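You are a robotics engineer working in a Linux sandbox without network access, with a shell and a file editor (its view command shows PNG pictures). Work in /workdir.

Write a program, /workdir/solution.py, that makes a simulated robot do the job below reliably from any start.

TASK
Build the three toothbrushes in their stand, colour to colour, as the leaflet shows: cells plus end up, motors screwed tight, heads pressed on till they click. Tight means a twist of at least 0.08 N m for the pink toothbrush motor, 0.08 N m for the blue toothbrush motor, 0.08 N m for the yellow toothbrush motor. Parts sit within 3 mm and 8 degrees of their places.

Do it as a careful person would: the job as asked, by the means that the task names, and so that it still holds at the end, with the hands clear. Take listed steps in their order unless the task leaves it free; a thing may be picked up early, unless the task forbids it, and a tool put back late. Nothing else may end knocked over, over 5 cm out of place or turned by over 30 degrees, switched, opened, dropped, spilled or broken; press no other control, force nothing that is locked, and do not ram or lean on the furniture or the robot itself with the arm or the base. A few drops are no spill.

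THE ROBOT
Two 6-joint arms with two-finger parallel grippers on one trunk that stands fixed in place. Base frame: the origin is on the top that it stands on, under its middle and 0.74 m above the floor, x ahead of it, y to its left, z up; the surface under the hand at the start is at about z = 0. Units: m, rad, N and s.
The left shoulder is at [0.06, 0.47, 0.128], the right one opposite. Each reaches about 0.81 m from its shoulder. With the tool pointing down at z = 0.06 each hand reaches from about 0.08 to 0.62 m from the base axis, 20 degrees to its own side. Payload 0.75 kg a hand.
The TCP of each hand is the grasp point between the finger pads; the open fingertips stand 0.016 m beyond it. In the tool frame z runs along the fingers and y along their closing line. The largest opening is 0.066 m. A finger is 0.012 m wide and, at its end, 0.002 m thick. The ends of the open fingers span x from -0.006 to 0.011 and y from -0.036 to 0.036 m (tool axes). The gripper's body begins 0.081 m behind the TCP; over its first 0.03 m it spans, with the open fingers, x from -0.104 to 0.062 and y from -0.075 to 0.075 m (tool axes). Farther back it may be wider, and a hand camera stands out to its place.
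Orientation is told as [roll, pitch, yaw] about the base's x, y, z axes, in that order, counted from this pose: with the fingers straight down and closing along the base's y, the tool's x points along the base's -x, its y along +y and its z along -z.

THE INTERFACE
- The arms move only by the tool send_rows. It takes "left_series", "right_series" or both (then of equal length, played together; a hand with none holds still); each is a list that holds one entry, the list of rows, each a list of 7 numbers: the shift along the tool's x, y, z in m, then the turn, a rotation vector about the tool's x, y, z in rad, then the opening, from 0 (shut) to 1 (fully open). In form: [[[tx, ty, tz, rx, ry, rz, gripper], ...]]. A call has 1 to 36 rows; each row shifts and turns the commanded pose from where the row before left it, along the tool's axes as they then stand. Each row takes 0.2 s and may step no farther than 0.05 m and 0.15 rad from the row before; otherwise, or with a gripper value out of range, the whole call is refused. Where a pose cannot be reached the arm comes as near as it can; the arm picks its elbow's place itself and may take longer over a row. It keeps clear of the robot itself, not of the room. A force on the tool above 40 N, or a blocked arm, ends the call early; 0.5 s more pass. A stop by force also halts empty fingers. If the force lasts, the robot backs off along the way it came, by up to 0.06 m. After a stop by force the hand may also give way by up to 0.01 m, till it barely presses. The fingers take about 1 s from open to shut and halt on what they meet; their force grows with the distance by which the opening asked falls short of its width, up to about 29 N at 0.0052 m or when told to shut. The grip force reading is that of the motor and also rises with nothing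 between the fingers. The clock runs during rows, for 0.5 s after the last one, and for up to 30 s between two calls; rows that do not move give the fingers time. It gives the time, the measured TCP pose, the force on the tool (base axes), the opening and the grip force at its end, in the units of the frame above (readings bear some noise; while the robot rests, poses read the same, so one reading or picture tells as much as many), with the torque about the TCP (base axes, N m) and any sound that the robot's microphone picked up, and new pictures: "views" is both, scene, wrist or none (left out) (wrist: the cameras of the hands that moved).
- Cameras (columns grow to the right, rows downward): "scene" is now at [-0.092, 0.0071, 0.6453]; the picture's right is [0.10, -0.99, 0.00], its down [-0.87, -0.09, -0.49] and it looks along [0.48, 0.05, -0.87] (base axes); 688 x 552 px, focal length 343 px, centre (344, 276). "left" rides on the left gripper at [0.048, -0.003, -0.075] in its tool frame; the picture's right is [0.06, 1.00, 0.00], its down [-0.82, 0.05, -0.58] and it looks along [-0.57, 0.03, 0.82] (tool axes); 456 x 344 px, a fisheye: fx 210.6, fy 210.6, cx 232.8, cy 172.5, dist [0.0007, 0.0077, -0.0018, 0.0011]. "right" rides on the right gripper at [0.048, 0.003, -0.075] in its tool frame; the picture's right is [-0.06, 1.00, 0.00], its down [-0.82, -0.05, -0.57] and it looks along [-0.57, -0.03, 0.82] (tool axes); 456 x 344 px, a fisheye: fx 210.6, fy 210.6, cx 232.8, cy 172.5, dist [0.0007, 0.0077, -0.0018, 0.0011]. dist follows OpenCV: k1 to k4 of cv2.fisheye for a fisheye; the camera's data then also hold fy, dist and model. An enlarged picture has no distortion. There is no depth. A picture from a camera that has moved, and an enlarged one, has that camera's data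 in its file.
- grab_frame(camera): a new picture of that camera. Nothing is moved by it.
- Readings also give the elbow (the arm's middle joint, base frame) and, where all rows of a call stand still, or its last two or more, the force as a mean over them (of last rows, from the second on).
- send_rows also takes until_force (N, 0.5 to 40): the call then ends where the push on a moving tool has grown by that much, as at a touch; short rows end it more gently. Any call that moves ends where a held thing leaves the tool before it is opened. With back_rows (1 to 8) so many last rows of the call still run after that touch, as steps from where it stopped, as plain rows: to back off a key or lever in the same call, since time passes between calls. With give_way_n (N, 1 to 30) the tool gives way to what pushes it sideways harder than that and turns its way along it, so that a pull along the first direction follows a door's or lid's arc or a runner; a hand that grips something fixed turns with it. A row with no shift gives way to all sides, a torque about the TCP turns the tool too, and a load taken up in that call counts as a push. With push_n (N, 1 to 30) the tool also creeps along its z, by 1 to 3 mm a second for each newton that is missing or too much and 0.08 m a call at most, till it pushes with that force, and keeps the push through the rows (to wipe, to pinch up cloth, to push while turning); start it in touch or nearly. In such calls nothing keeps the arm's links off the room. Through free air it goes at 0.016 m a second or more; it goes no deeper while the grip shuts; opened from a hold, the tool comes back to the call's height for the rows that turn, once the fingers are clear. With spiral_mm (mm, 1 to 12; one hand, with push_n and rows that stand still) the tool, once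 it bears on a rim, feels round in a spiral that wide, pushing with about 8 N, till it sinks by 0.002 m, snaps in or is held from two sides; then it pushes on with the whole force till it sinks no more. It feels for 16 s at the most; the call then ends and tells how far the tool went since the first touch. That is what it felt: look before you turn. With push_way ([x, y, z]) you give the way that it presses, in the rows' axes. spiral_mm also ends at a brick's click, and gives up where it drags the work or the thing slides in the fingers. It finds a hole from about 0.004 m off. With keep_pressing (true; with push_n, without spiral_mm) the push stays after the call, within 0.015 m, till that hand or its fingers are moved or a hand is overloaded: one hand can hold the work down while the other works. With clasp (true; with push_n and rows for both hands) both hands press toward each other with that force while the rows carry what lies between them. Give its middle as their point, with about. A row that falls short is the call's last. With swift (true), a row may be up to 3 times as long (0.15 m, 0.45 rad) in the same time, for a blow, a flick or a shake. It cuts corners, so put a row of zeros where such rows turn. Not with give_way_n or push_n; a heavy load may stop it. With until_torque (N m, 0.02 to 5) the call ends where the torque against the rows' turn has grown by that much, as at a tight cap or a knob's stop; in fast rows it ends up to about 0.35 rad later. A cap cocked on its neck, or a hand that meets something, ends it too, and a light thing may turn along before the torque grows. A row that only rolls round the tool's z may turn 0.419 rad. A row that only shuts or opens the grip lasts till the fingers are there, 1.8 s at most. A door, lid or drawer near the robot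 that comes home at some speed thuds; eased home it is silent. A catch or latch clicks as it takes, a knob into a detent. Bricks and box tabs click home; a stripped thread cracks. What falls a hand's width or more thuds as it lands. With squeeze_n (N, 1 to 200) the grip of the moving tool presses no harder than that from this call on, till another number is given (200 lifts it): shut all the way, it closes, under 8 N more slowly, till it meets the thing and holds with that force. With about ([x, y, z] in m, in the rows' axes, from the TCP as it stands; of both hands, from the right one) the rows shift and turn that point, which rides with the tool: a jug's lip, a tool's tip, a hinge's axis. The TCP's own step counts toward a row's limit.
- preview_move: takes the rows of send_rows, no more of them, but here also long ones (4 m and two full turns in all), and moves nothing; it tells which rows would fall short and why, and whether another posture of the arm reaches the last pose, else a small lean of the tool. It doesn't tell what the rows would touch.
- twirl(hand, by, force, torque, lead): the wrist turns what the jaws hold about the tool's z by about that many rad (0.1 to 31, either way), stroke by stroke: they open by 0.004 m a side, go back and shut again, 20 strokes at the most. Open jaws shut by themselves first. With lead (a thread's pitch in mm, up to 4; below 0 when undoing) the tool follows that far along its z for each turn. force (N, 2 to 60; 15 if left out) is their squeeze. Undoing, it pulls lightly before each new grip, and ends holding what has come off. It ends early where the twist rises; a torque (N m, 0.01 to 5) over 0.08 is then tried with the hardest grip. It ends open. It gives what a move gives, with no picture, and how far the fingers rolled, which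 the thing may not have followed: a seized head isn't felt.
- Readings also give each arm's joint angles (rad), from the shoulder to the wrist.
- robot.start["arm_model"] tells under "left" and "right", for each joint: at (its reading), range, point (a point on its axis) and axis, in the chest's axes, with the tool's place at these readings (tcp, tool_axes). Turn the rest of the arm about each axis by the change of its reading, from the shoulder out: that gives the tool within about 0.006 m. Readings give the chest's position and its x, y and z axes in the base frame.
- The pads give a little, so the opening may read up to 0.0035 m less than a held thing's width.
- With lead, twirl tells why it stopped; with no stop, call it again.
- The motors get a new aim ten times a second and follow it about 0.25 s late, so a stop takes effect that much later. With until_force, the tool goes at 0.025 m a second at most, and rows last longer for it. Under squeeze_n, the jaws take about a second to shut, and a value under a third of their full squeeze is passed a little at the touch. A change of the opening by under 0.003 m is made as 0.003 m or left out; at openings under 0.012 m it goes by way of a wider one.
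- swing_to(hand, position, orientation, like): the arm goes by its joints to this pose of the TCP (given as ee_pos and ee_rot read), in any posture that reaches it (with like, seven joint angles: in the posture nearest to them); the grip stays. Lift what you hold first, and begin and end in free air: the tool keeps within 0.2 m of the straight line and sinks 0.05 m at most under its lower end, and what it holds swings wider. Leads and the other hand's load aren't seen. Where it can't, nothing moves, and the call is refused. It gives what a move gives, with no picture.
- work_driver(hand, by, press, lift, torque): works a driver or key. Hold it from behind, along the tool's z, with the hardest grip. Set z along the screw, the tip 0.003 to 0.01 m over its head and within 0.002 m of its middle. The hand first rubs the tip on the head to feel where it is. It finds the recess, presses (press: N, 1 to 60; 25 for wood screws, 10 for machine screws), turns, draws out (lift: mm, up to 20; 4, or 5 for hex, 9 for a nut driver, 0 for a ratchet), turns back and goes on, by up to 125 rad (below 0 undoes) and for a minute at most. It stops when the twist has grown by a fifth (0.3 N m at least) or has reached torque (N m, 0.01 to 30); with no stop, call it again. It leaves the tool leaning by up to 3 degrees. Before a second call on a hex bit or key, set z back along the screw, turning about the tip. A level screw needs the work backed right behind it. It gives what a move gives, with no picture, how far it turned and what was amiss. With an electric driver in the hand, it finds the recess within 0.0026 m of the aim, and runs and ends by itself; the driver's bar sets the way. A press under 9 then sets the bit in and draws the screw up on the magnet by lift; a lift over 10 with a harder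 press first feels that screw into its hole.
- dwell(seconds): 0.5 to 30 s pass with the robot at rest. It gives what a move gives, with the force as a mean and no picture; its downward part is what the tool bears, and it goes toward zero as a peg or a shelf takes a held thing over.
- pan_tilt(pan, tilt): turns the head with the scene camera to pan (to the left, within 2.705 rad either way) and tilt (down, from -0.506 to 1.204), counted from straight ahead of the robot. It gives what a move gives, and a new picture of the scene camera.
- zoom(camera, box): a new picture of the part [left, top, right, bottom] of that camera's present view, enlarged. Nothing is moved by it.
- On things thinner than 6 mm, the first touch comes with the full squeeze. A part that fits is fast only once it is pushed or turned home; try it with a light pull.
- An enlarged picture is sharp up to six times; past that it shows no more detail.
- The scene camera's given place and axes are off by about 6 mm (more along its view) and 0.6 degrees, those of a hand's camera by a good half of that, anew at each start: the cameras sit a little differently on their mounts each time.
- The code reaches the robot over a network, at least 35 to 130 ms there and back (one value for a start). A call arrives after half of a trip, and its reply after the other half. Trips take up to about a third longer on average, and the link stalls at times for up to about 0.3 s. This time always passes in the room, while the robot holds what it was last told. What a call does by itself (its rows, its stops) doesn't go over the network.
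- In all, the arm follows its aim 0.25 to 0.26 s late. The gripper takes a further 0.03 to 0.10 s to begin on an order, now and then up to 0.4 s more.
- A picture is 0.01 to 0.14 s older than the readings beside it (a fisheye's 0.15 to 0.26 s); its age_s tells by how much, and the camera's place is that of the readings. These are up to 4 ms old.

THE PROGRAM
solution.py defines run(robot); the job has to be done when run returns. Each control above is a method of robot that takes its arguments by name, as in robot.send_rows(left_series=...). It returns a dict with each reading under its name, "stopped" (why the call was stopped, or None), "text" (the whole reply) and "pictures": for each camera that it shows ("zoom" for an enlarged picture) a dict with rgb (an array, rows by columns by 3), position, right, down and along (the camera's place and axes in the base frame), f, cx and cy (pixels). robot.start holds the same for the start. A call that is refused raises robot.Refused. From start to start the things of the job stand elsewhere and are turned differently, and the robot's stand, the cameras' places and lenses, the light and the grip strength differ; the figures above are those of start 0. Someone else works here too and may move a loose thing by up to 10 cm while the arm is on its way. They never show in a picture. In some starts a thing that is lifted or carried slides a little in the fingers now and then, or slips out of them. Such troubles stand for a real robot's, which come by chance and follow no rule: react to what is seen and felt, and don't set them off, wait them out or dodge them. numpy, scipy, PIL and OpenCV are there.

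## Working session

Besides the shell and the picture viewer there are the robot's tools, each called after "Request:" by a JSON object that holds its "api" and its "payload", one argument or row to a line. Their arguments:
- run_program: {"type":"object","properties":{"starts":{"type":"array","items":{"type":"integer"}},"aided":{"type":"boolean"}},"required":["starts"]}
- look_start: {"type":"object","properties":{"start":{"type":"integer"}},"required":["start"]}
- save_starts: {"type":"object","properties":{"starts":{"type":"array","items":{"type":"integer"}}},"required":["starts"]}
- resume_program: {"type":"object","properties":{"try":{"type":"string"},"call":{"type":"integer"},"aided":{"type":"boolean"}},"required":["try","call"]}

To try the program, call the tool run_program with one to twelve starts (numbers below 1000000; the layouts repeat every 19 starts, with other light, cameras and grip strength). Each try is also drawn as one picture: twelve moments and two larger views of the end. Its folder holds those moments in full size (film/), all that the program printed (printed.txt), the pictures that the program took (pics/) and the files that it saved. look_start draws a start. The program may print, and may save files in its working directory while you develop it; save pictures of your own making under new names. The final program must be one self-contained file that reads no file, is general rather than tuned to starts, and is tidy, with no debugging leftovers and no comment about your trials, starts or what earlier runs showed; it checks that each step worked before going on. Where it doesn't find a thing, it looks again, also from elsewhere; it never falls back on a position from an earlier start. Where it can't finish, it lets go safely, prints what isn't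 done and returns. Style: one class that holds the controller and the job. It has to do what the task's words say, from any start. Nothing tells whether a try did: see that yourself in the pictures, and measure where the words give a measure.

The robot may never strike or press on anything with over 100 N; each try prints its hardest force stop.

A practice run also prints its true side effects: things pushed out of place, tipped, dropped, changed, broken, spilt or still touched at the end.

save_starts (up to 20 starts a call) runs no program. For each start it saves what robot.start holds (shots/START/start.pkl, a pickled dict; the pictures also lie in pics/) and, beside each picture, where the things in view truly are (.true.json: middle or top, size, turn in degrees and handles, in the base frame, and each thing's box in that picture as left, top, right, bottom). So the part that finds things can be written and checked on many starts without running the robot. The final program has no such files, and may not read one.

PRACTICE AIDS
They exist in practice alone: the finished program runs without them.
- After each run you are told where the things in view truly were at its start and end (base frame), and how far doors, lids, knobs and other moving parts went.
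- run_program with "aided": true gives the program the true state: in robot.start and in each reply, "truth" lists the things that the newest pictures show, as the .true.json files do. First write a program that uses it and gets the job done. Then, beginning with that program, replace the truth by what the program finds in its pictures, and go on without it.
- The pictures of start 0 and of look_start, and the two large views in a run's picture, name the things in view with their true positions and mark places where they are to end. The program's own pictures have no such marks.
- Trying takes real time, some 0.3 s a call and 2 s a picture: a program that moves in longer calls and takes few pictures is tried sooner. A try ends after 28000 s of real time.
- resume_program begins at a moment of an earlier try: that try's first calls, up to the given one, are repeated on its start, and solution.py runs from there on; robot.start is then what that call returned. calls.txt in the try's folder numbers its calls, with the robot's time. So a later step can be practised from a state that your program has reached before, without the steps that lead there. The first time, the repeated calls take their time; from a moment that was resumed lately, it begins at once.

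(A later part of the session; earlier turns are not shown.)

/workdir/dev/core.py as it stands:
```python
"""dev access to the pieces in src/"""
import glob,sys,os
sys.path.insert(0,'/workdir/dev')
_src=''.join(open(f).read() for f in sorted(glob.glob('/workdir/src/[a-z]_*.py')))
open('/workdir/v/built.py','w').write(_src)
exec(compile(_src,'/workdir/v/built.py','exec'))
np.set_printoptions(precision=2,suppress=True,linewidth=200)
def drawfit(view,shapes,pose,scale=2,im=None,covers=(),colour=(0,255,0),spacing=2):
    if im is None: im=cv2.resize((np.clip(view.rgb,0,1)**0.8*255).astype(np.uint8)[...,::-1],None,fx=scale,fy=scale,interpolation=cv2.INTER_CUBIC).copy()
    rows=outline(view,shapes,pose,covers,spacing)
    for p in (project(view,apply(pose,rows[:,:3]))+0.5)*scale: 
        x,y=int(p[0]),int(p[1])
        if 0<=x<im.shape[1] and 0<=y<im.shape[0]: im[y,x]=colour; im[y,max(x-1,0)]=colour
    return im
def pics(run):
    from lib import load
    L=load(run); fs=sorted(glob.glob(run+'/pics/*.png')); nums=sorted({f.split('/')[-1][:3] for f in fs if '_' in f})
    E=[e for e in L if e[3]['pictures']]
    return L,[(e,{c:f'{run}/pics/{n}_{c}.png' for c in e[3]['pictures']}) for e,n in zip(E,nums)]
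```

```bash
cd /workdir
cat dev/tv.sh; cat src/c_vision.py src/f_search.py
```

```text
#!/bin/bash
# tv.sh run [from_t [to_t]] : compact trace
awk -v a=${2:-0} -v b=${3:-99999} '($1+0>=a && $1+0<=b && $2 ~ /^#/)' runs/$1/trace.txt | sed -E "s/\"(left|right) joints allow a turn about the tool's z of\": \[[-0-9., ]*\],? ?//; s/'stopped': None,? ?//; s/'stops so far': '[^']*',? ?//; s/ +/ /g" | grep -v -E "EXTRA x=\{\}|FOUND|clutter${X:+|$X}" | cut -c1-${W:-220} | head -${N:-90}
# ---------------------------------------------------------------------------------------------------------------------
# Pictures

def colour_shares(rgb):
    """How well each pixel matches each of the eight colours, from 0 to 1."""
    hue, saturation, value = cv2.split(cv2.cvtColor(rgb, cv2.COLOR_RGB2HSV))
    hue = np.where(hue < 12, hue + 360, hue)
    lit = ramp(value, 0.10, 0.18)

    def band(a, b, c, d):
        return np.minimum(ramp(hue, a, b), ramp(hue, d, c))
    return np.dstack([
        band(298, 315, 352, 365) * ramp(saturation, 0.15, 0.28) * lit,
        band(188, 198, 224, 236) * ramp(saturation, 0.25, 0.42) * lit,
        band(41, 47, 66, 80) * ramp(saturation, 0.42, 0.62) * lit,
        band(232, 244, 285, 300) * ramp(saturation, 0.22, 0.38) * lit,
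        ramp(saturation, 0.27, 0.15) * ramp(value, 0.18, 0.30),
        ramp(value, 0.33, 0.22) * ramp(saturation * value, 0.11, 0.06),
        band(85, 110, 178, 192) * ramp(saturation, 0.10, 0.20) * ramp(value, 0.06, 0.12),
        band(12, 22, 42, 48) * ramp(saturation, 0.18, 0.30) * lit]).astype(np.float32)


def white_gains(rgb):
    """Channel gains that take the colour cast out of a camera's pictures."""
    _, saturation, value = cv2.split(cv2.cvtColor(rgb, cv2.COLOR_RGB2HSV))
    pale = rgb[(saturation < 55) & (value > 130) & (value < 245)]
    white = np.median(pale, axis=0) if len(pale) > 200 else np.ones(3)
    return white.mean() / white


def told_pose(picture):
    """The camera's pose in the base frame as the robot tells it."""
    u, _, v = np.linalg.svd(np.column_stack([picture['right'], picture['down'], picture['along']]))
    return frame(picture['position'], u @ v)


def make_view(picture, gains, pose):
    """A picture made ready for measuring; covers lists the (shapes, pose) of what may hide things in it."""
    rgb = cv2.GaussianBlur(picture['rgb'].astype(np.float32) * np.float32(gains / 255), (0, 0), 0.6)
    return Record(rgb=rgb, pose=pose, f=picture['f'], centre=np.array([picture['cx'], picture['cy']]) - 0.45,
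                  dist=picture['dist'] if picture.get('model') == 'fisheye' else None,
                  size=np.array(rgb.shape[1::-1]), covers=[])


def project(view, points):
    local = (points - view.pose[:3, 3]) @ view.pose[:3, :3]
    if view.dist is None:
        scale = 1 / np.maximum(local[..., 2], 1e-4)
    else:
        radius = norm(local[..., :2]) + 1e-12
        angle = np.minimum(np.arctan2(radius, local[..., 2]), 1.45)
        scale = angle * np.polyval([*view.dist[::-1], 1], angle ** 2) / radius
    return view.f * scale[..., None] * local[..., :2] + view.centre


def rays(view, pixels):
    """The directions in which the pixels look."""
    flat = (np.asarray(pixels, float) - view.centre) / view.f
    if view.dist is None:
        return unit(np.concatenate([flat, np.ones_like(flat[..., :1])], axis=-1)) @ view.pose[:3, :3].T
    angle = bent = norm(flat)[..., None]
    for _ in range(3):
        angle = bent / np.polyval([*view.dist[::-1], 1], angle ** 2)
    return np.concatenate([unit(flat) * np.sin(angle), np.cos(angle)], axis=-1) @ view.pose[:3, :3].T


def in_picture(view, pixels, margin=3):
    inside = np.all((pixels > margin) & (pixels < view.size - 1 - margin), axis=-1)
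    return inside if view.dist is None else inside & (norm(pixels - view.centre) < 1.08 * view.f)


def covered(view, points, covers):
    hidden = np.zeros(len(points), bool)
    for shapes, pose in covers:
        back = inverse(pose)
        hidden |= hidden_by(shapes, apply(back, view.pose[:3, 3]), apply(back, points))
    return hidden


def outline(view, shapes, pose, covers, spacing):
    """The visible points of the shapes' outlines; rows of point, outward direction, colour, colour beyond, shape."""
    eye = apply(inverse(pose), view.pose[:3, 3])
    rows = [np.zeros((0, 9))]
    for number, shape in enumerate(shapes):
        ends = silhouette(shape, eye)
        if shape.colour == ANY or not len(ends):
            continue
        along = ends[:, 1] - ends[:, 0]
        spans = norm(cross(unit(ends[:, 0] - eye), unit(ends[:, 1] - eye))) * view.f / spacing + 1e-9
        total = np.cumsum(spans)
        at = np.arange(0.5, total[-1], max(1, total[-1] / 160))
        edge = np.searchsorted(total, at)
        points = ends[edge, 1] - along[edge] * ((total[edge] - at) / spans[edge])[:, None]
        outward = unit(cross(points - eye, along[edge]))
        outward *= np.sign(np.sum(outward * (points - shape.centre), axis=1))[:, None]
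        if shape.beyond == SHADE:
            outward = -outward
        rows.append(np.hstack([points, outward, np.tile([shape.colour, shape.beyond, number], (len(points), 1))]))
    rows = np.vstack(rows)
    rows = rows[in_picture(view, project(view, apply(pose, rows[:, :3])))]
    return rows[~covered(view, apply(pose, rows[:, :3]), [(shapes, pose), *view.covers, *covers])]


def find_edges(view, rows, pose, reach, lenience):
    """Searches up to reach pixels across each outline point; gives the edge pixels, normals and qualities.

    With lenience, an edge counts that much although white looks tinted or the same colour lies beyond it.
    """
    points, outward = apply(pose, rows[:, :3]), rows[:, 3:6] @ pose[:3, :3].T
    at = project(view, points)
    tangent = unit(project(view, points + 1e-5 * cross(unit(points - view.pose[:3, 3]), outward)) - at)
    normal = tangent[:, ::-1] * [1, -1]
    normal *= np.sign(np.sum(normal * (project(view, points + 1e-5 * outward) - at), axis=1))[:, None]
    pad, count = 3, 2 * reach + 1
    steps = np.arange(-reach - pad, reach + pad + 1)
    grid = at[:, None] + steps[:, None] * normal[:, None]
    rgb = sum(cv2.remap(view.rgb, (grid + k * tangent[:, None]).astype(np.float32), None, cv2.INTER_LINEAR,
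                        borderMode=cv2.BORDER_REPLICATE) for k in (-1, 0, 1)) / 3
    shares = colour_shares(rgb)
    index, colour, beyond = np.arange(len(rows)), rows[:, 6].astype(int), rows[:, 7].astype(int)
    own = shares[index, :, colour]
    other = np.where((beyond < 0)[:, None], 1 - own, shares[index, :, beyond])
    bright = rgb.max(axis=2) + 0.01
    other = np.maximum(other, (beyond == SHADE)[:, None] * ramp(bright.max(axis=1)[:, None] / bright, 1.15, 1.6))
    own, other = np.maximum(own, lenience * (colour == WHITE)[:, None]), np.maximum(other, lenience)
    slope = norm(rgb[:, 2:] - rgb[:, :-2])
    before, peak, after = (slope[:, pad + k:pad + k + count] for k in (-2, -1, 0))
    quality = (np.maximum(own[:, :count], own[:, 1:count + 1])
               * np.maximum(other[:, 2 * pad:], other[:, 2 * pad - 1:-1])
               * ramp(peak, 0.02, 0.12) * (peak >= before) * (peak >= after) * in_picture(view, grid[:, pad:-pad], 2))
    best = np.argmax(quality * (0.3 + peak) * np.exp(-0.5 * (steps[pad:-pad] / reach) ** 2), axis=1)
    a, b, c = before[index, best], peak[index, best], after[index, best]
    shift = best - reach + np.clip(0.5 * (a - c) / np.minimum(a - 2 * b + c, -1e-6), -0.5, 0.5)
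    return at + shift[:, None] * normal, normal, quality[index, best]


def fit(views, shapes, start, spread, reaches=(12, 6, 3, 2), covers=(), spacing=5, lenience=0.0):
    """Moves the shapes from the start pose till their outlines lie on the edges in the views.

    spread is the covariance of the start pose. The result holds the pose, the information that the edges give on it,
    the number of outline points that met an edge (hits) and their share of all that should be visible.
    """
    pose, weight = start, np.linalg.inv(spread)
    corners = apply(start, np.vstack([shape.points for shape in shapes]))
    views = [view for view in views if in_picture(view, project(view, corners), -20).any()]
    for reach in reaches:
        expected, seen = 0, []
        for view in views:
            rows = outline(view, shapes, pose, covers, spacing)
            expected += len(rows)
            if len(rows):
                pixels, normals, quality = find_edges(view, rows, pose, reach, lenience)
                good = quality > 0.2
                seen.append((view, rows[good], pixels[good], normals[good], quality[good]))
        for scale in (0.6 * reach, 0.3 * reach, max(0.15 * reach, 0.5)):
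            information, gradient, hits = np.zeros((6, 6)), np.zeros(6), 0
            for view, rows, pixels, normals, quality in seen:
                points = apply(pose, rows[:, :3])
                moved = np.sum((project(view, points + 1e-5 * np.eye(4, 3)[:, None]) - pixels) * normals, axis=-1)
                errors, slopes = moved[3], (moved[:3] - moved[3]).T / 1e-5
                slopes = np.hstack([slopes, cross(points - pose[:3, 3], slopes)])
                weighted = slopes.T * quality / (1 + (errors / scale) ** 2) ** 2 / max(scale, 1) ** 2
                information += weighted @ slopes
                gradient += weighted @ errors
                hits += np.sum(np.exp(-errors ** 2 / 2))
            pose = nudged(pose, -np.linalg.solve(information + weight, gradient + weight @ offset(pose, start)))
    return Record(pose=pose, information=information, hits=hits, share=hits / max(expected, 1), seen=seen)


# ---------------------------------------------------------------------------------------------------------------------
# Searching: points of known colour are tried at many poses, and the best poses are fitted to the edges

LEAFLET_FACE = frame(axes=rotation((0.47 - np.pi / 2) * Y))
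LEAFLET = [mark(apply(LEAFLET_FACE, rectangle((0, 0.297), (-0.21, 0.21), 0)), LEAFLET_FACE[:3, 2], WHITE, WOOD),
           solid(apply(LEAFLET_FACE, block((0, 0.297), (-0.21, 0.21), (-0.004, -0.002), ANY).points), WHITE, WOOD)]


def probes(*groups):
    """Joins groups of (points, colour, weight) into one set of probes; a weight below 0 rules that colour out."""
    return Record(points=np.vstack([points for points, _, _ in groups]),
                  colours=np.concatenate([np.full(len(points), colour) for points, colour, _ in groups]),
                  weights=np.concatenate([np.full(len(points), weight / len(points)) for points, _, weight in groups]))


def board_probes():
    rim = np.vstack([lattice([-1, 1], np.linspace(-0.9, 0.9, 6)), lattice([-0.6, 0, 0.6], [-1, 1])])
    inside, outside = (np.column_stack([rim * (BOARD_HALF + way), np.full(len(rim), 0.01)]) for way in (-0.012, 0.016))
    labels = [([(-0.021, y, STAND_TOP), (-0.030, y, 0.035)], colour, 0.1) for colour, y in POCKET_Y.items()]
    return probes((inside, GREEN, 0.35), (outside, WOOD, 0.35), *labels)


def leaflet_probes():
    inside = np.vstack([lattice([0.01], np.linspace(-0.2, 0.2, 9), [0]), lattice([0.03, 0.06, 0.09], [-0.2, 0.2], [0])])
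    outside = np.vstack([lattice([-0.012], np.linspace(-0.2, 0.2, 9), [0]), lattice([0.01, 0.04], [-0.225, 0.225], [0])])
    return probes((apply(LEAFLET_FACE, inside), WHITE, 0.7), (apply(LEAFLET_FACE, outside), WOOD, 0.3))


def part_probes(part):
    groups = []
    for colour, weight in ((part.colour, 1.0), (WHITE, 0.5)):
        shapes = [shape for shape in part.shapes if shape.colour == colour and shape.planes is not None]
        for shape in shapes:
            corners = lattice([-1, 1], [-1, 1], [-1, 0, 1] if np.ptp(shape.points[:, 2]) > 0.02 else [0])
            points = shape.centre + corners * np.ptp(shape.points, axis=0) * [0.22, 0.22, 0.4]
            groups.append((points, colour, weight / len(shapes)))
    if part.kind == 'ring':
        groups.append((circle(0.017, 0.004, sides=6), part.colour, -1.0))
    return probes(*groups)


def weigh_colours(views):
    """Notes for each view how much each pixel speaks for each colour or, showing board or table, against it."""
    for view in views:
        shares = colour_shares(view.rgb)[1:-1, 1:-1]
        background = shares[..., GREEN] + shares[..., WOOD]
        shares[..., [GREEN, WOOD]] *= 2
        view.evidence = np.pad(shares - background[..., None], [(1, 1), (1, 1), (0, 0)])
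        blank([view], view.covers)


def blank(views, covers):
    """Takes the pixels that show these known things out of the evidence."""
    for view in views:
        columns, rows = (np.arange(1, size, 3) for size in view.size)
        far = view.pose[:3, 3] + 2 * rays(view, lattice(columns, rows))
        mask = covered(view, far, covers).reshape(len(columns), len(rows)).T.astype(np.uint8)
        mask = cv2.resize(mask, view.size.tolist(), interpolation=cv2.INTER_NEAREST)
        view.evidence[cv2.dilate(mask, np.ones((3, 3), np.uint8)) > 0] = 0


def support(views, points, colours):
    """The evidence, summed over the views, that the points have these colours."""
    total = np.zeros(points.shape[:-1])
    for view in views:
        pixels = np.rint(np.clip(project(view, points), 0, view.size - 1)).astype(int)
        total += view.evidence[pixels[..., 1], pixels[..., 0], colours]
    return total


def likeliest(views, probe, poses, count, apart):
    """The poses with the most evidence whose probes lie at least so far apart from each other's on average."""
    points = probe.points @ np.swapaxes(poses[:, :3, :3], 1, 2) + poses[:, None, :3, 3]
    scores = np.maximum(support(views, points, probe.colours), np.where(probe.weights < 0, 0, -np.inf)) @ probe.weights
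    order, chosen = np.argsort(-scores)[:np.sum(scores > max(0.5 * scores.max(initial=0), 0.2))], []
    while len(order) and len(chosen) < count:
        chosen.append(poses[order[0]])
        order = order[norm(points[order] - points[order[0]]).mean(axis=1) > apart]
    return chosen


def flat_poses(xs, ys, yaws):
    places = lattice(xs, ys, yaws)
    poses = np.tile(np.eye(4), (len(places), 1, 1))
    poses[:, :2, 3], poses[:, :3, :3] = places[:, :2], turns(Z, places[:, 2])
    return poses


def find_board(view):
    """The board's pose in the frame in which the view is posed, or None."""
    poses = flat_poses(np.arange(0.10, 0.45, 0.012), np.arange(-0.25, 0.25, 0.012), np.arange(-0.9, 0.91, 0.06))
    spread = np.diag([0.02, 0.02, 0.012, 0.02, 0.02, 0.05]) ** 2
    weigh_colours([view])
    fits = [fit([view], BOARD, pose, spread, (16, 10, 6, 3, 2)) for pose in likeliest([view], board_probes(), poses, 3, 0.02)]
    best = max(fits, key=lambda found: found.hits, default=None)
    return best.pose if best and best.hits > 60 and best.share > 0.3 else None


def find_leaflet(views):
    poses = flat_poses(np.arange(0.10, 0.3, 0.006), np.arange(-0.2, 0.2, 0.008), np.arange(-0.3, 0.31, 0.05))
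    spread = np.diag([0.01, 0.01, 0.0005, 0.001, 0.001, 0.03]) ** 2
    for pose in likeliest(views, leaflet_probes(), poses, 1, 0):
        return fit(views, LEAFLET[:1], pose, spread, (8, 4, 2), [(BOARD, np.eye(4))], 8).pose


def coloured_spots(views, colour, spots, heights):
    """Which of the spots have something of this colour over them."""
    points = standing(spots)[:, :3, 3] + np.multiply.outer(heights, Z)[:, None]
    return support(views, points, colour).max(axis=0) > 0.25


def find_clutter(views):
    """Heaps of the parts' colours that are far larger than any part, as circles (middle, radius) that fill them."""
    xs, ys, heaps = np.arange(-0.3, 0.35, 0.005), np.arange(-0.6, 0.6, 0.005), []
    spots = lattice(xs, ys)
    for colour in COLOUR_NAMES:
        mask = coloured_spots(views, colour, spots, [0.025]).reshape(len(xs), len(ys)).astype(np.uint8)
        mask = cv2.morphologyEx(mask, cv2.MORPH_CLOSE, np.ones((3, 3), np.uint8))
        depth = 0.005 * cv2.distanceTransform(np.pad(mask, 1), cv2.DIST_L2, 5)[1:-1, 1:-1].ravel()
        while depth.max() > 0.032:
            heaps.append((spots[depth.argmax()], depth.max()))
            depth[norm(spots - heaps[-1][0]) < depth.max()] = 0
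    return heaps


def resting_poses(part, spots):
    """The poses, standing and lying, that put the part's colour over these spots."""
    form = part.form
    height = next(shape.centre[2] for shape in part.shapes if shape.colour == part.colour)
    spins = [frame(axes=rotation(spin * Z)) for spin in SPINS[:form.symmetry:2]]
    upright = [standing(spots) @ spin for spin in spins]
    flat = [lying(form, spots + (form.length / 2 - height) * np.array([np.cos(heading), np.sin(heading)]), heading)
            for heading in SPINS]
    return np.concatenate(upright), np.concatenate([poses @ spin for poses in flat for spin in spins[::3]])


def pose_spread(part, pose, shift, height, tilt, turn):
    """The covariance of a resting part's pose; it tilts and turns about its middle, and spins only if that shows."""
    axis, lever = pose[:3, 2], np.eye(6)
    lever[:3, 3:] = cross(np.eye(3), -part.form.length / 2 * axis).T
    across = np.eye(3) - np.outer(axis, axis)
    spread = np.diag([shift, shift, height, 0, 0, 0]) ** 2
    spread[3:, 3:] = (across @ np.diag([tilt, tilt, turn]) ** 2 @ across
                      + np.outer(axis, axis) * (turn if part.form.symmetry > 1 else 1e-4) ** 2)
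    return lever @ spread @ lever.T


def stack_spread(pose, height):
    """The covariance of the pose of a part in the stand: it leans with its handle, which has some play in its pocket."""
    lever = np.eye(6)
    lever[:3, 3:] = cross(np.eye(3), (pose[2, 3] - 0.038) * Z).T
    return lever @ np.diag([0.001, 0.001, height, 0.03, 0.03, 0.03]) ** 2 @ lever.T


def find_candidates(views, part, spots, covers, count):
    """Fits of the part at the likeliest poses over these spots."""
    spots = spots[coloured_spots(views, part.colour, spots, [0.004, 0.012, 0.021, 0.03])]
    fits = []
    for poses, height, tilt in zip(resting_poses(part, spots), (0.001, 0.003), (0.01, 0.15)):
        for pose in likeliest(views, part_probes(part), poses, count, 0.018):
            spread = pose_spread(part, pose, 0.005, height, tilt, 0.25)
            fits.append(fit(views, part.shapes, pose, spread, (10, 6, 3, 2), covers, 4))
    return fits


def fit_spin(views, part, found, covers, spins):
    """Fits a part whose section is not round again from these further spins, and gives the best of the fits."""
    if part.form.symmetry == 1:
        return found
    starts = [found.pose @ frame(axes=rotation(spin * Z)) for spin in spins]
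    return max([found] + [fit(views, part.shapes, start, pose_spread(part, start, 0.001, 0.0005, 0.01, 0.2), (4, 3, 2), covers, 4)
                          for start in starts], key=lambda result: result.hits)
```

```bash
cd /workdir; cat src/b_things.py; cat dev/harness.py
```

```text
# ---------------------------------------------------------------------------------------------------------------------
# The things of the job

COLOUR_NAMES = {PINK: 'pink', BLUE: 'blue', YELLOW: 'yellow', PURPLE: 'dry'}
POCKET_Y = {PINK: 0.062, BLUE: 0.0, YELLOW: -0.062}
BOARD_HALF, BOARD_TOP, STAND_TOP = np.array([0.095, 0.280]), 0.014, 0.050
HOLDER_Y = (0.135, 0.191, 0.247)


def board_shapes():
    shapes = [block((-0.0301, 0.0301), (-0.0941, 0.0941), (BOARD_TOP, STAND_TOP), WHITE, GREEN, 0.0013),
              block((-0.0343, 0.0343), (-0.0985, 0.0985), (BOARD_TOP, 0.019), ANY),
              mark(rectangle((-0.092, 0.092), (-0.2769, 0.2769), 0.0143), Z, GREEN, WOOD)]
    for y in HOLDER_Y:
        shapes += [block((0.0451, 0.0749), (y - 0.0168, y + 0.0168), (BOARD_TOP, 0.022), ANY),
                   lathe([(0.0115, BOARD_TOP), (0.0115, 0.028)], BLACK, GREEN, (-0.030, y)),
                   lathe([(0.009, BOARD_TOP), (0.009, 0.024)], BLACK, GREEN, (0.060, -y))]
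    for colour, y in POCKET_Y.items():
        front = rectangle((0.0236, 0.0465), (y - 0.0172, y + 0.0172), -0.0301)[:, ::-1]
        shapes += [mark(rectangle((-0.0263, -0.0156), (y - 0.0128, y + 0.0128), STAND_TOP), Z, colour, WHITE),
                   mark(front, -X, colour, WHITE)]
    return shapes


def part_shapes(kind, colour):
    if kind == 'handle':
        body = [rounded_square(0.0111 - inset, 0.0130 - inset, height, 3.2)
                for inset, height in ((0.0016, 0), (0, 0.002), (0, 0.0605), (0.0016, 0.0623))]
        return [solid(np.vstack(body), colour), lathe([(0.0095, 0.0615), (0.0095, 0.070)], WHITE),
                mark(circle(0.0075, 0.070), Z, WHITE, SHADE)]
    if kind == 'cell':
        return [lathe([(0.0071, 0), (0.0071, 0.0338)], PURPLE), lathe([(0.0071, 0.0338), (0.0071, 0.0487)], WHITE)]
    if kind == 'motor':
        return [lathe([(0.0126, 0), (0.0126, 0.034), (0.009, 0.0598)], colour),
                lathe([(0.004, 0.059), (0.004, 0.080), (0.0024, 0.082)], WHITE)]
    if kind == 'ring':
        return [lathe([(0.009, 0), (0.009, 0.008)], colour), mark(circle(0.0045, 0.008), Z, colour, SHADE),
                mark(circle(0.0045, 0), -Z, colour, SHADE)]
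    return [lathe([(0.0071, 0), (0.0071, 0.015)], WHITE), lathe([(0.0071, 0.015), (0.0058, 0.0267)], colour),
            lathe([(0.0058, 0.0267), (0.0032, 0.039)], WHITE), lathe([(0.0032, 0.038), (0.0029, 0.053)], WHITE),
            block((-0.0022, 0.0028), (-0.0053, 0.0053), (0.052, 0.0753), WHITE, bevel=0.001),
            block((-0.011, -0.0022), (-0.0042, 0.0042), (0.0565, 0.0728), colour)]


BOARD = board_shapes()


# The parts in the leaflet's order.
#   bulk      cylinders (radius, from, to) that fill the part
#   grips     where the pads may take it, the best first: the height on the part, the place of its axis beside the
#             pads' middle and along the tool's z, and its width there
#   rim, mouth, seat, home
#             the heights of its foot where it may first touch, where it must be lined up best, where it is let go and
#             where it ends
#   entry     how far below the mouth it has surely gone in
#   fits      the numbers of the SPINS at which it fits; symmetry: after how many of them it looks the same again
SPINS = np.radians(np.arange(0, 360, 15))
FORMS = {
    'handle': Record(length=0.070, bulk=[(0.013, 0, 0.062), (0.0095, 0.062, 0.070)],
                     grips=[(0.050, 0, 0.009, 0.026), (0.040, 0, 0.009, 0.026)],
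                     rim=STAND_TOP, mouth=STAND_TOP, seat=0.026, home=0.026, entry=0.004, fits=[0, 12], symmetry=12),
    'cell': Record(length=0.050, bulk=[(0.007, 0, 0.050)],
                   grips=[(0.042, 0, 0.0115, 0.014), (0.042, 0, 0.0135, 0.014), (0.025, 0, 0.012, 0.014)],
                   rim=0.096, mouth=0.096, seat=0.060, home=0.057, entry=0.004, fits=range(24), symmetry=1),
    'motor': Record(length=0.082, bulk=[(0.0126, 0, 0.045), (0.0105, 0.045, 0.060), (0.004, 0.060, 0.082)],
                    grips=[(0.029, 0, 0.009, 0.025), (0.017, 0, 0.0115, 0.025), (0.042, 0, 0.0115, 0.024),
                           (0.071, 0, 0.012, 0.008)],
                    rim=0.107, mouth=0.096, seat=0.094, home=0.087, entry=0.0013, fits=range(24), symmetry=1),
    'ring': Record(length=0.008, bulk=[(0.009, 0, 0.008)],
                   grips=[(0.0045, 0, 0.0135, 0.018), (0.0045, -0.0024, 0.0135, 0.018), (0.0045, 0.0024, 0.0135, 0.018)],
                   rim=0.169, mouth=0.169, seat=0.149, home=0.147, entry=0.004, fits=range(24), symmetry=1),
    'head': Record(length=0.075, bulk=[(0.007, 0, 0.035), (0.005, 0.035, 0.052), (0.009, 0.052, 0.075)],
                   grips=[(0.012, 0, 0.009, 0.014), (0.013, 0, 0.0125, 0.014)],
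                   rim=0.169, mouth=0.169, seat=0.1555, home=0.1555, entry=0.0022, fits=[0], symmetry=24)}
KINDS = list(FORMS)

# Screwing: the height of the fingertips on the motor, their opening before it, the pitch in mm and the twist in N m.
# Tightening turns the handle to the end of its play in the pocket; the head is set on half way to that.
TWIRL_HEIGHT, TWIRL_OPENING, THREAD_PITCH, TIGHT_TWIST = 0.039, 0.036, 2, 0.12
HEAD_TURN = -0.035


def make_part(kind, colour):
    return Record(kind=kind, colour=colour, name=f'{COLOUR_NAMES[colour]} {kind}', form=FORMS[kind],
                  shapes=part_shapes(kind, colour), pose=None, pocket=None, done=False)


def corners(part, pose):
    return apply(pose, np.vstack([shape.points for shape in part.shapes]))


def over_pocket(pocket, height):
    return frame((0, POCKET_Y[pocket], height))


def over_handle(part):
    """The part's place in the finished toothbrush, in the handle's frame."""
    return frame((part.form.home - FORMS['handle'].home) * Z)


def ground(points):
    """The height of the board or the table under the points."""
    return np.where(np.all(np.abs(points[..., :2]) < BOARD_HALF, axis=-1), BOARD_TOP, 0.0)


def standing(spots):
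    """The poses of a part that stands on these spots."""
    poses = np.tile(np.eye(4), (len(spots), 1, 1))
    poses[:, :2, 3], poses[:, 2, 3] = spots, ground(spots)
    return poses


def lying(form, spots, heading):
    """The poses of a part that lies with its middle over these spots, its top towards the heading and its x down."""
    along, (radius, _, _) = rotation(heading * Z) @ X, form.bulk[0]
    body = max(high for size, _, high in form.bulk if size > 0.75 * radius)
    middles = np.column_stack([spots, np.zeros(len(spots))])
    foot, top = (middles + along * (height - form.length / 2) for height in (0, body))
    foot[:, 2], top[:, 2] = ground(foot) + radius, ground(top) + radius
    poses = np.tile(np.eye(4), (len(spots), 1, 1))
    poses[:, :3, 1], poses[:, :3, 2], poses[:, :3, 3] = cross(Z, along), unit(top - foot), foot
    poses[:, :3, 0] = cross(poses[:, :3, 1], poses[:, :3, 2])
    return poses


"""dev wrapper: trace, log, checkpoints, replay"""
from core import *
from lib import Logger,load
import time,pickle,json
from PIL import Image
def fmt(v):
    return np.array2string(v,precision=1,separator=' ').replace('\n','') if isinstance(v,np.ndarray) else f'{v:.3g}' if isinstance(v,float) else str(v)
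class Replay:
    class Refused(Exception): pass
    def __init__(s,run,first=0,check=True):
        s.run=run; s.L={e[0]:e for e in load(run)}; s._n=first; s.check=check
        s.nums=sorted({int(f.split('/')[-1].split('_')[0]) for f in glob.glob(run+'/pics/[0-9]*.png')}); s.start=s.reply(first)
    def reply(s,n):
        r=dict(s.L[n][3]); P={}
        for c,p in r['pictures'].items(): P[c]=dict(p,rgb=np.array(Image.open(f'{s.run}/pics/{s.nums[r["pic"]]:03d}_{c}.png').convert('RGB')))
        r['pictures']=P; return r
    def __getattr__(s,name):
        def g(**kw):
            s._n+=1
            if s._n not in s.L: raise EOFError(s._n)
            if s.L[s._n][1]!=name: raise EOFError(f'diverged at {s._n}: {name} vs {s.L[s._n][1]}')
            return s.reply(s._n)
        return g
class Dev(ToothbrushBuilder):
    def __init__(s,robot,log=None,state=None):
        s.log=log or open('trace.txt','w'); s.t=0; s.npic=0; s.truth={}; s.live=not isinstance(robot,Replay) and not hasattr(type(robot),'mock'); s.cpu0=time.process_time()
        robot=Logger(robot) if s.live else robot
        if state is None: super().__init__(robot)
        else: s.__dict__.update(state); s.robot=robot; s.note(robot.start)
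    def checkpoint(s,what=''):
        if s.live:
            s.note(s.robot.dwell(seconds=0.5)); os.makedirs('ck',exist_ok=True)
            pickle.dump({k:v for k,v in s.__dict__.items() if k not in('robot','log','live','cpu0','last')},open(f'ck/{s.robot._n}_{s.t:.2f}.pkl','wb'))
        else: s.note(s.robot.dwell(seconds=0.5))
        s.trace('CHECKPOINT',what=what,cpu=time.process_time()-s.cpu0)
    def note(s,reply):
        s.t=reply['t']; s.last=reply
        if reply.get('stopped'): s.trace('STOP',why=reply['stopped'])
        return super().note(reply)
    def grab(s,camera):
        r=s.robot.grab_frame(camera=camera); p=r['pictures'][camera]; s.truth=r.get('truth',[])
        for t in s.truth:
            if 'pink bristled' in t['name'] and not hasattr(s,'B'): s.B=frame((t['centre'][0]+0.002,t['centre'][1]+0.191,0))
        return make_view(p,s.gains[camera],told_pose(p))
    def true(s,p,pose=None):
        pose=p.pose if pose is None else pose
        C=[t for t in s.truth if t['name'].endswith(p.kind) and (p.kind=='cell' or t['name'].startswith(COLOUR_NAMES[p.colour]))]
        if not C or not hasattr(s,'B'): return '?'
        c=apply(pose,p.form.length/2*Z); t=min(C,key=lambda t:norm(apply(inverse(s.B),t['centre'])-c))
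        return f"{fmt(apply(inverse(s.B),t['centre'])*1000)}y{t['yaw']}t{t['tilt']}"
    def trace(s,label,views=None,shapes=None,pose=None,true=None,**kw):
        if label=='cand' and not getattr(s,'verbose',0): return
        if true is not None: kw['mid']=apply(pose,true.form.length/2*Z)*1000; kw['spin']=np.degrees(np.arctan2(pose[1,0],pose[0,0])); kw['tilt']=np.degrees(np.arccos(min(pose[2,2],1))); kw['true']=s.true(true,pose); kw.pop('at',0)
        if views:
            s.npic+=1; cv2.imwrite(f'f{s.npic:03d}_{label}.jpg',drawfit(views[-1],shapes,pose,1)); kw['pic']=s.npic
        print(f'{s.t:6.1f} #{getattr(s.robot,"_n",0) if hasattr(s,"robot") else 0}',label,' '.join(f'{k}={fmt(v)}' for k,v in kw.items()),file=s.log,flush=True)
    def send(s,arm,rows,**kw):
        before=arm.read; r=super().send(arm,rows,**kw)
        if s.extra(r)!={'stopped':None}: s.trace('EXTRA',x=s.extra(r))
        if s.live:
            with open('moves.pkl','ab') as f: pickle.dump((arm.name,before,arm.read,arm.aim,arm.way.copy(),len(rows),kw,links(arm,arm.read).loads,r['stopped']),f)
        return r
    def extra(s,r): return {k:v for k,v in r.items() if not k.startswith(('left','right','chest','head')) and k not in('t','text','truth','pictures')}
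    def force(s,arm): return np.array(s.last[arm.name+'_contact_force'],float)
    def advance(s):
        s.checkpoint(); return super().advance()
    def part(s,name): return [p for p in s.parts if p.name==name][0]
def make(cls,robot):
    if robot.start['t']<0.01: return cls(robot)
    C=[]
    for f in glob.glob('/workdir/runs/*/ck/*.pkl'):
        if abs(float(f.split('_')[-1][:-4])-robot.start['t'])<0.006: C.append(f)
    print('resuming from',C)
    return cls(robot,state=pickle.load(open(sorted(C)[-1],'rb')))
```

```bash
cd /workdir; X="travelled|  homed|near|lower|CHECK|  room|opened|eye|scene|sunk" W=210 N=70 dev/tv.sh 027_start4 380 800 | grep -n -A22 "MOVE part=blue motor" | tail -60
```

```text
(no output)
```

```bash
cd /workdir; for k in 0 1 2 4 5 6 11 12 13 15 17 18; do echo == $k; grep -E "MOVE|TROUBLE|SCREW" runs/027_start$k/trace.txt | sed -E 's/ +/ /g; s/goal=.*//; s/part=//; s/arm=//; s/#[0-9]+ //; s/MOVE //' | cut -c1-70 | awk '{printf "%s | ", $0} END {print ""}' | sed -E 's/cost=/c/g; s/lean=/l/g; s/ pocket=/ p/g; s/ w=/ w/g' | cut -c1-1500; done
```

```text
== 0
 41.4 yellow handle left c0.0114 l0 w26 p2  |  84.9 pink handle left c0.00574 l0 w26 p0  |  92.4 pink handle left c0.0293 l0 w26 p0  |  99.5 pink handle left c0.00577 l0 w26 p0  |  107.0 pink handle left c0.00888 l0 w26 p0  |  114.2 pink handle left c0.0132 l0 w26 p0  |  142.7 blue handle left c5.17 l90 w26 pNone  |  174.0 blue handle left c3.28 l72 w26 pNone  |  213.8 blue handle left c0.00285 l0 w26 p1  |  251.4 dry cell left c0.302 l0 w14 p0  |  284.4 dry cell left c0.359 l0 w14 p1  |  313.2 dry cell left c0.467 l0 w14 p2  |  355.3 blue motor right c2.57 l72 w25 p1  |  399.8 SCREW left c0.00976 |  615.4 pink motor right c4.44 l72 w25 pNone  |  654.7 pink motor left c1.7 l58 w25 p0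  |  701.4 SCREW left c0.0115 |  894.4 yellow motor right c4.17 l72 w8 p2  | 1151.5 TROUBLE why=the yellow motor has slid too far in the fingers | 1204.7 yellow motor right c1.48 l72 w25 p2  | 1315.7 TROUBLE why=the yellow motor has slid too far in the fingers | 1373.9 yellow motor right c1.96 l72 w25 p2  | 1533.2 TROUBLE why=the yellow motor has slid too far in the fingers | 1594.8 yellow motor right c1.77 l58 w25 p2  | 1684.7 SCREW right c0.0107 | 1852.6 yellow ring right c0.853 l0 w18 p2  | 1963.9 TROUBLE why=the yellow ring does not go in | 
== 1
 37.8 yellow motor right c2.91 l90 w25 pNone  |  75.3 pink handle left c0.012 l0 w26 p0  |  106.4 yellow handle left c0.0365 l0 w26 p2  |  133.3 blue handle left c0.597 l24 w26 p1  |  177.0 dry cell left c0.502 l0 w14 p1  |  206.8 dry cell left c4.68 l72 w14 pNone  |  222.1 dry cell left c6.04 l110 w14 pNone  |  227.4 dry cell left c7.37 l110 w14 pNone  |  232.8 dry cell left c7.61 l90 w14 pNone  |  238.1 dry cell left c7.94 l110 w14 pNone  |  243.5 dry cell left c7.99 l110 w14 pNone  |  248.7 dry cell left c8.44 l90 w14 pNone  |  254.1 dry cell left c8.77 l110 w14 pNone  |  259.4 dry cell left c9.38 l90 w14 pNone  |  264.7 dry cell left c9.96 l130 w14 pNone  |  269.9 dry cell left c10.2 l110 w14 pNone  |  274.7 dry cell left c10.3 l110 w14 pNone  |  279.6 dry cell left c10.6 l90 w14 pNone  |  284.6 dry cell left c11.1 l110 w14 pNone  |  290.1 dry cell left c11.2 l90 w14 pNone  |  295.6 dry cell left c11.7 l110 w14 pNone  |  301.4 dry cell left c11.9 l130 w14 pNone  |  316.6 TROUBLE why=the dry cell is not where it was |  357.5 dry cell left c3.81 l72 w14 pNone  |  370.9 dry cell left c13.4 l90 w14 pNone  |  376.0 dry cell left c13.5 l90 w14 pNone  |  381.0 dry cell left c13.7 l110 w14 pNone  |  386.3 dry cell left c13.8 l110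 w14 pNone  |  391.6 dry cell left c14.3 l130 w14 pNone  |  396.8 dry cell left c14.9 l90 w14 pNone  |  402.1 TROUBLE why=no cell is found within reach |  444.5 dry cell left c3.86 l72 w14 pNone  |  457.9 dry cell left c14.5 l110 w14 pNone  |  463.1 dry c
== 2
 40.6 blue motor right c4.12 l90 w25 pNone  |  78.1 pink handle left c0.00407 l0 w26 p0  |  113.6 yellow handle right c0.0082 l0 w26 p2  |  150.3 blue handle left c0.0199 l0 w26 p1  |  188.5 dry cell left c0.511 l12 w14 p1  |  223.2 dry cell right c0.334 l0 w14 p2  |  259.0 dry cell left c0.372 l0 w14 p0  |  293.5 blue motor right c0.971 l47 w25 p1  |  340.6 SCREW right c0.000149 |  540.7 yellow motor right c0.0006 l0 w25 p2  |  580.6 SCREW right c0.00382 |  748.6 pink motor right c3.85 l110 w24 pNone  |  783.0 pink motor right c1.17 l47 w25 p0  |  816.8 SCREW left c0.000484 |  990.8 pink ring left c0.799 l0 w18 p0  | 1039.7 blue ring right c2.11 l12 w18 p1  | 1075.0 yellow ring right c2.28 l8.54e-07 w18 p2  | 1105.2 blue head right c0.617 l24 w14 p1  | 1141.0 pink head right c1.8 l12 w14 p0  | 1177.9 yellow head right c0.431 l12 w14 p2  | 
== 4
 39.2 pink handle left c0.00864 l0 w26 p0  |  74.2 yellow handle right c0.0314 l0 w26 p2  |  108.5 blue handle left c0.0409 l0 w26 p1  |  146.8 dry cell left c0.578 l12 w14 p1  |  180.9 dry cell right c0.348 l0 w14 p2  |  225.7 dry cell left c0.354 l0 w14 p0  |  262.2 blue motor right c0.00122 l0 w25 p1  |  312.6 TROUBLE why=the blue motor is not in its seat |  384.8 yellow motor right c1.67 l72 w25 p2  |  414.8 SCREW right c0.00537 |  577.1 pink motor right c3.01 l110 w25 pNone  |  610.0 pink motor right c1.05 l47 w25 p0  |  648.2 SCREW left c0.000543 |  821.3 TROUBLE why=no motor is found within reach |  890.9 TROUBLE why=no motor is found within reach |  953.0 TROUBLE why=no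 motor is found within reach | 
== 5
 37.9 blue motor right c6.01 l90 w8 pNone  |  75.4 yellow handle left c0.0726 l12 w26 p2  |  110.8 pink handle left c0.0278 l0 w26 p0  |  140.7 blue handle left c0.159 l12 w26 p1  |  183.5 dry cell left c0.404 l0 w14 p1  |  215.9 dry cell right c0.349 l0 w14 p2  |  253.1 dry cell left c0.4 l0 w14 p0  |  284.5 pink motor right c2.24 l72 w24 p0  |  369.7 TROUBLE why=the pink motor has slid too far in the fingers |  423.5 blue motor right c0.998 l47 w25 p1  |  564.6 SCREW right c0.000604 |  743.6 yellow motor right c0.000596 l0 w25 p2  |  816.1 TROUBLE why=the yellow motor is not in its seat |  851.1 pink motor left c2.02 l90 w25 p0  | 1027.3 TROUBLE why=the pink motor does not go in | 1075.7 pink motor left c1.66 l58 w25 p0  | 1192.5 TROUBLE why=the pink motor has slid too far in the fingers | 
== 6
 39.0 pink ring left c7.79 l110 w18 pNone  |  54.8 blue handle left c0.0313 l0 w26 p1  |  90.7 pink handle left c0.0342 l0 w26 p0  |  121.0 yellow handle right c0.0675 l12 w26 p2  |  159.6 dry cell right c0.278 l0 w14 p2  |  197.5 dry cell left c0.354 l0 w14 p1  |  231.4 dry cell left c0.334 l0 w14 p0  |  261.6 pink motor right c0.0952 l0 w25 p0  |  296.4 SCREW left c0.000521 |  466.8 yellow motor right c3.73 l90 w8 p2  |  498.6 SCREW right c0.00382 |  669.3 blue motor right c5.84 l90 w25 pNone  |  704.1 blue motor right c1.01 l47 w25 p1  |  748.0 SCREW right c0.000226 |  920.6 yellow ring right c0.74 l0 w18 p2  |  952.2 blue ring right c1.25 l0 w18 p1  |  980.9 TROUBLE why=no ring is found within reach | 1014.9 pink ring right c8.91 l72 w18 pNone  | 1026.1 TROUBLE why=the pink ring is not where it was | 1063.3 pink ring right c11.3 l110 w18 pNone  | 1074.8 TROUBLE why=the pink ring is not where it was | 1112.2 pink ring right c12.9 l110 w18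 pNone  | 1123.3 TROUBLE why=the pink ring is not where it was | 
== 11
 39.7 dry cell right c7.62 l110 w14 pNone  |  47.8 blue motor right c3.11 l90 w25 pNone  |  84.8 pink handle right c0.00116 l0 w26 p0  |  119.8 yellow handle left c0.114 l12 w26 p2  |  157.3 blue handle left c1.36 l47 w26 p1  |  202.8 dry cell left c0.304 l0 w14 p1  |  238.5 dry cell left c0.373 l0 w14 p0  |  266.3 TROUBLE why=no cell is found within reach |  305.4 dry cell right c10.6 l90 w14 pNone  |  317.3 TROUBLE why=no cell is found within reach |  357.2 dry cell right c10.7 l90 w14 pNone  |  369.5 TROUBLE why=no cell is found within reach |  409.4 dry cell right c10.5 l90 w14 pNone  |  421.3 TROUBLE why=no cell is found within reach | 
== 12
 37.6 blue motor right c3.12 l90 w25 pNone  |  72.0 yellow handle right c0.0122 l0 w26 p2  |  101.2 pink handle left c0.0131 l0 w26 p0  |  133.0 blue handle left c0.126 l0 w26 p1  |  164.1 dry cell right c0.367 l0 w14 p1  |  195.6 dry cell left c0.392 l0 w14 p0  |  225.6 dry cell left c5.11 l72 w14 pNone  |  230.4 dry cell left c5.33 l110 w14 pNone  |  257.8 TROUBLE why=no cell is found within reach |  299.7 dry cell left c3.06 l58 w14 pNone  |  334.2 dry cell right c0.392 l0 w14 p2  |  380.1 blue motor right c1.24 l58 w25 p1  |  418.2 SCREW right c0.000104 |  614.8 yellow motor right c1.81 l72 w25 p2  |  648.7 SCREW right c0.00408 |  819.9 pink motor right c3.31 l110 w25 pNone  |  849.3 pink motor right c1.24 l47 w25 p0  |  894.4 SCREW left c9.29e-06 | 1072.8 blue ring right c0.582 l0 w18 p1  | 1107.5 yellow ring right c0.849 l0 w18 p2  | 1135.8 pink ring right c1.13 l0 w18 p0  | 1170.5 blue head right c0.525 l12 w14 p1  | 1203.5 pink head right c1.77 l12 w14 p0  | 1235.4 yellow head right c0.436 l12 w14 p2  | 
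== 13
 39.6 blue handle left c0.00376 l0 w26 p1  |  76.5 pink handle left c0.0147 l0 w26 p0  |  105.0 yellow handle left c0.0226 l0 w26 p2  |  137.2 dry cell left c3.08 l47 w14 p1  |  151.7 TROUBLE why=the dry cell is not where it was |  192.7 dry cell left c2.93 l58 w14 p1  |  204.7 TROUBLE why=the dry cell is not where it was |  246.4 dry cell left c0.32 l0 w14 p1  |  278.1 dry cell left c0.352 l0 w14 p0  |  306.1 dry cell left c4.23 l58 w14 pNone  |  315.4 TROUBLE why=the dry cell is not where it was |  355.7 dry cell left c4.11 l72 w14 pNone  |  367.5 TROUBLE why=no cell is found within reach | 
== 15
 74.7 yellow handle left c0.00735 l0 w26 p2  |  107.9 pink handle left c0.0229 l0 w26 p0  |  137.2 blue handle left c5.49 l110 w26 pNone  |  173.9 blue handle left c1.12 l47 w26 p1  |  210.1 dry cell left c0.33 l0 w14 p2  |  254.9 dry cell left c0.678 l12 w14 p0  |  284.7 dry cell left c0.458 l0 w14 p1  |  315.1 yellow motor right c0.121 l12 w25 p2  |  348.9 SCREW left c0.0167 |  553.2 blue motor right c0.21 l12 w25 p1  |  589.4 SCREW left c0.00168 |  809.3 pink motor right c2.89 l90 w25 pNone  |  847.7 pink motor left c0.98 l58 w25 p0  |  889.0 SCREW left c0.0056 | 1042.4 yellow ring right c0.272 l12 w18 p2  | 1077.4 pink ring left c0.592 l0 w18 p0  | 1117.7 blue ring right c1.88 l24 w18 p1  | 1129.2 blue ring right c3.02 l12 w18 p1  | 1162.9 blue head right c0.586 l24 w14 p1  | 1202.6 yellow head right c0.956 l12 w14 p2  | 1238.6 pink head left c0.699 l24 w14 p0  | 
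== 17
 41.2 blue motor right c3.43 l90 w25 pNone  |  77.3 pink handle left c0.00935 l0 w26 p0  |  119.0 blue handle left c0.0609 l12 w26 p1  |  147.3 yellow handle left c0.0695 l12 w26 p2  |  180.4 dry cell left c0.312 l0 w14 p1  |  212.7 dry cell right c0.312 l0 w14 p2  |  256.6 dry cell left c0.346 l0 w14 p0  |  290.8 blue motor right c1.1 l47 w25 p1  |  328.3 SCREW right c0.00171 |  506.8 yellow motor right c1.95 l72 w25 p2  |  543.8 SCREW right c0.00616 |  729.2 pink motor right c3.35 l90 w25 pNone  |  761.6 pink motor right c1.16 l47 w25 p0  |  800.3 SCREW left c0.00182 |  990.7 blue ring right c0.394 l0 w18 p1  | 1027.8 pink ring right c0.601 l0 w18 p0  | 1062.5 TROUBLE why=no ring is found within reach | 1101.2 TROUBLE why=no ring is found within reach | 1132.2 TROUBLE why=no ring is found within reach | 1162.7 TROUBLE why=no ring is found within reach | 
== 18
 40.5 blue motor right c3.15 l90 w25 pNone  |  74.6 pink handle right c0.00115 l0 w26 p0  |  116.5 blue handle left c0.0012 l0 w26 p1  |  150.3 yellow handle left c0.0839 l12 w26 p2  |  183.3 dry cell left c0.314 l0 w14 p1  |  214.2 dry cell left c0.503 l12 w14 p0  |  245.8 dry cell right c0.339 l0 w14 p2  |  286.2 blue motor right c0.994 l47 w25 p1  |  323.7 SCREW right c0.000824 |  492.9 yellow motor right c0.000529 l0 w25 p2  |  525.7 SCREW right c0.00522 |  674.1 pink motor right c3.32 l90 w25 pNone  |  706.5 pink motor right c1.13 l47 w25 p0  |  745.2 SCREW left c0.000308 |  919.4 pink ring right c0.39 l0 w18 p0  |  964.4 yellow ring right c1.02 l12 w18 p2  |  998.1 blue ring right c1.19 l0 w18 p1  | 1027.9 blue head right c0.531 l12 w14 p1  | 1072.2 pink head right c1.71 l12 w14 p0  | 1112.0 yellow head right c0.471 l12 w14 p2  | 
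```

```bash
cd /workdir; X="travelled|near|CHECK|eye|scene" W=230 N=50 dev/tv.sh 027_start4 262 330
```

```text
 262.2 #221 MOVE part=blue motor arm=right cost=0.00122 lean=0 w=25 pocket=1 goal=[ 0. 0. 94.]
 272.5 #225 look arm=right hits=66.7 share=0.551 d=[-0.6 0.4 0. 1.7 -0.9 2.3]
 272.5 #225 refit part=blue motor hits=160 share=0.862 d=[ 0.1 -0.1 0.4 2.9 2.2 -0. ] mid=[ 60.3 -135.1 55.3] spin=-0.00051 tilt=0.227 true=[ 60. -135. 55.]y-90.0t0 pic=22
 272.5 #225 rerated costs=[2. 2.] change=[ 0.2 -0.2 0.4 2.9 2.2 -0. ]
 275.5 #228 homed log=[1.2 0.5] d=[-0.1 -0.3 -1. ]
 279.4 #231 homed log=[0.8 0.4] d=[-0.1 -0.1 -1. ]
 281.4 #233 shut op=23.2 d=[ 0.9 0.3 -0.7 2.5 -6.5 -4.6]
 286.5 #237 look arm=right hits=136 share=0.709 d=[ 0.7 -0.4 0.2 -3.1 -1.8 1.2]
 286.5 #237 load part=blue motor hits=133 share=0.713 d=[-0.2 -0.1 -0.2 0.3 -7.2 1.2] mid=[ -0.3 -1.4 159.2] spin=29.9 tilt=3.36 true=[ -1. -1. 159.]y-60.0t3 pic=23
 286.5 #237 stack top=dry cell lift=0 hits=19.2 share=0.6 at=[ 1.4 3.8 107. ] axis=[24.2 41.7] pic=24
 286.5 #237 room room=[10.7] slack=[0.7]
 287.7 #238 homed log=[0.6] d=[ 0.3 0.5 -0.8]
 299.2 #252 homed log=[2.1 2.1 2. 2. 1.2 0.9 1.3 1.4 1.2 1.2 0.9 0.9 0.9 0.7] d=[-0.2 0.5 2. ]
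 300.0 #253 sunk at=[ 0.8 3.5 94.2] F=[-2.1 -4.2 1.9]
 301.9 #255 opened d=[-0. 0. 0.1 0. 0. 0. ] foot=[ 0.8 3.5 94.3]
 304.3 #258 look arm=right hits=179 share=0.663 d=[-0.1 -0.4 0.4 -4.1 -5.5 0.2]
 304.3 #258 refit part=blue motor hits=25.1 share=0.138 d=[-0. -0.5 0.2 6.5 3. 0.2] mid=[ 1.3 3.5 135.5] spin=29.7 tilt=1.05 true=[ 5. 20. 132.]y-57.0t30 pic=25
 308.1 #261 look arm=right hits=171 share=0.709 d=[ 0.2 0.1 0. 0.7 -8.1 0. ]
 308.1 #261 refit part=blue motor hits=14.3 share=0.104 d=[-0.5 -0.7 0.1 9.6 -8.5 -1.7] mid=[ 0.3 3.2 135.4] spin=29.6 tilt=0.594 true=[ 5. 20. 132.]y-57.0t30 pic=26
 312.6 #264 look arm=right hits=190 share=0.69 d=[ 0.7 -0.3 0.2 4.3 -8.6 1.9]
 312.6 #264 refit part=blue motor hits=20.1 share=0.145 d=[ 0.1 -1.5 -2. 21.7 1.7 -1.2] mid=[ 1.4 1.9 133.4] spin=29.7 tilt=0.654 true=[ 5. 20. 132.]y-57.0t30 pic=27
 312.6 #264 TROUBLE why=the blue motor is not in its seat
 324.2 #277 look arm=left hits=36.8 share=0.784 d=[ 2. 3.3 -2.2 6.6 0.4 1.4]
 327.5 #281 look arm=left hits=180 share=0.713 d=[-0.8 0.2 -0.1 0.6 -3.3 0. ]
```

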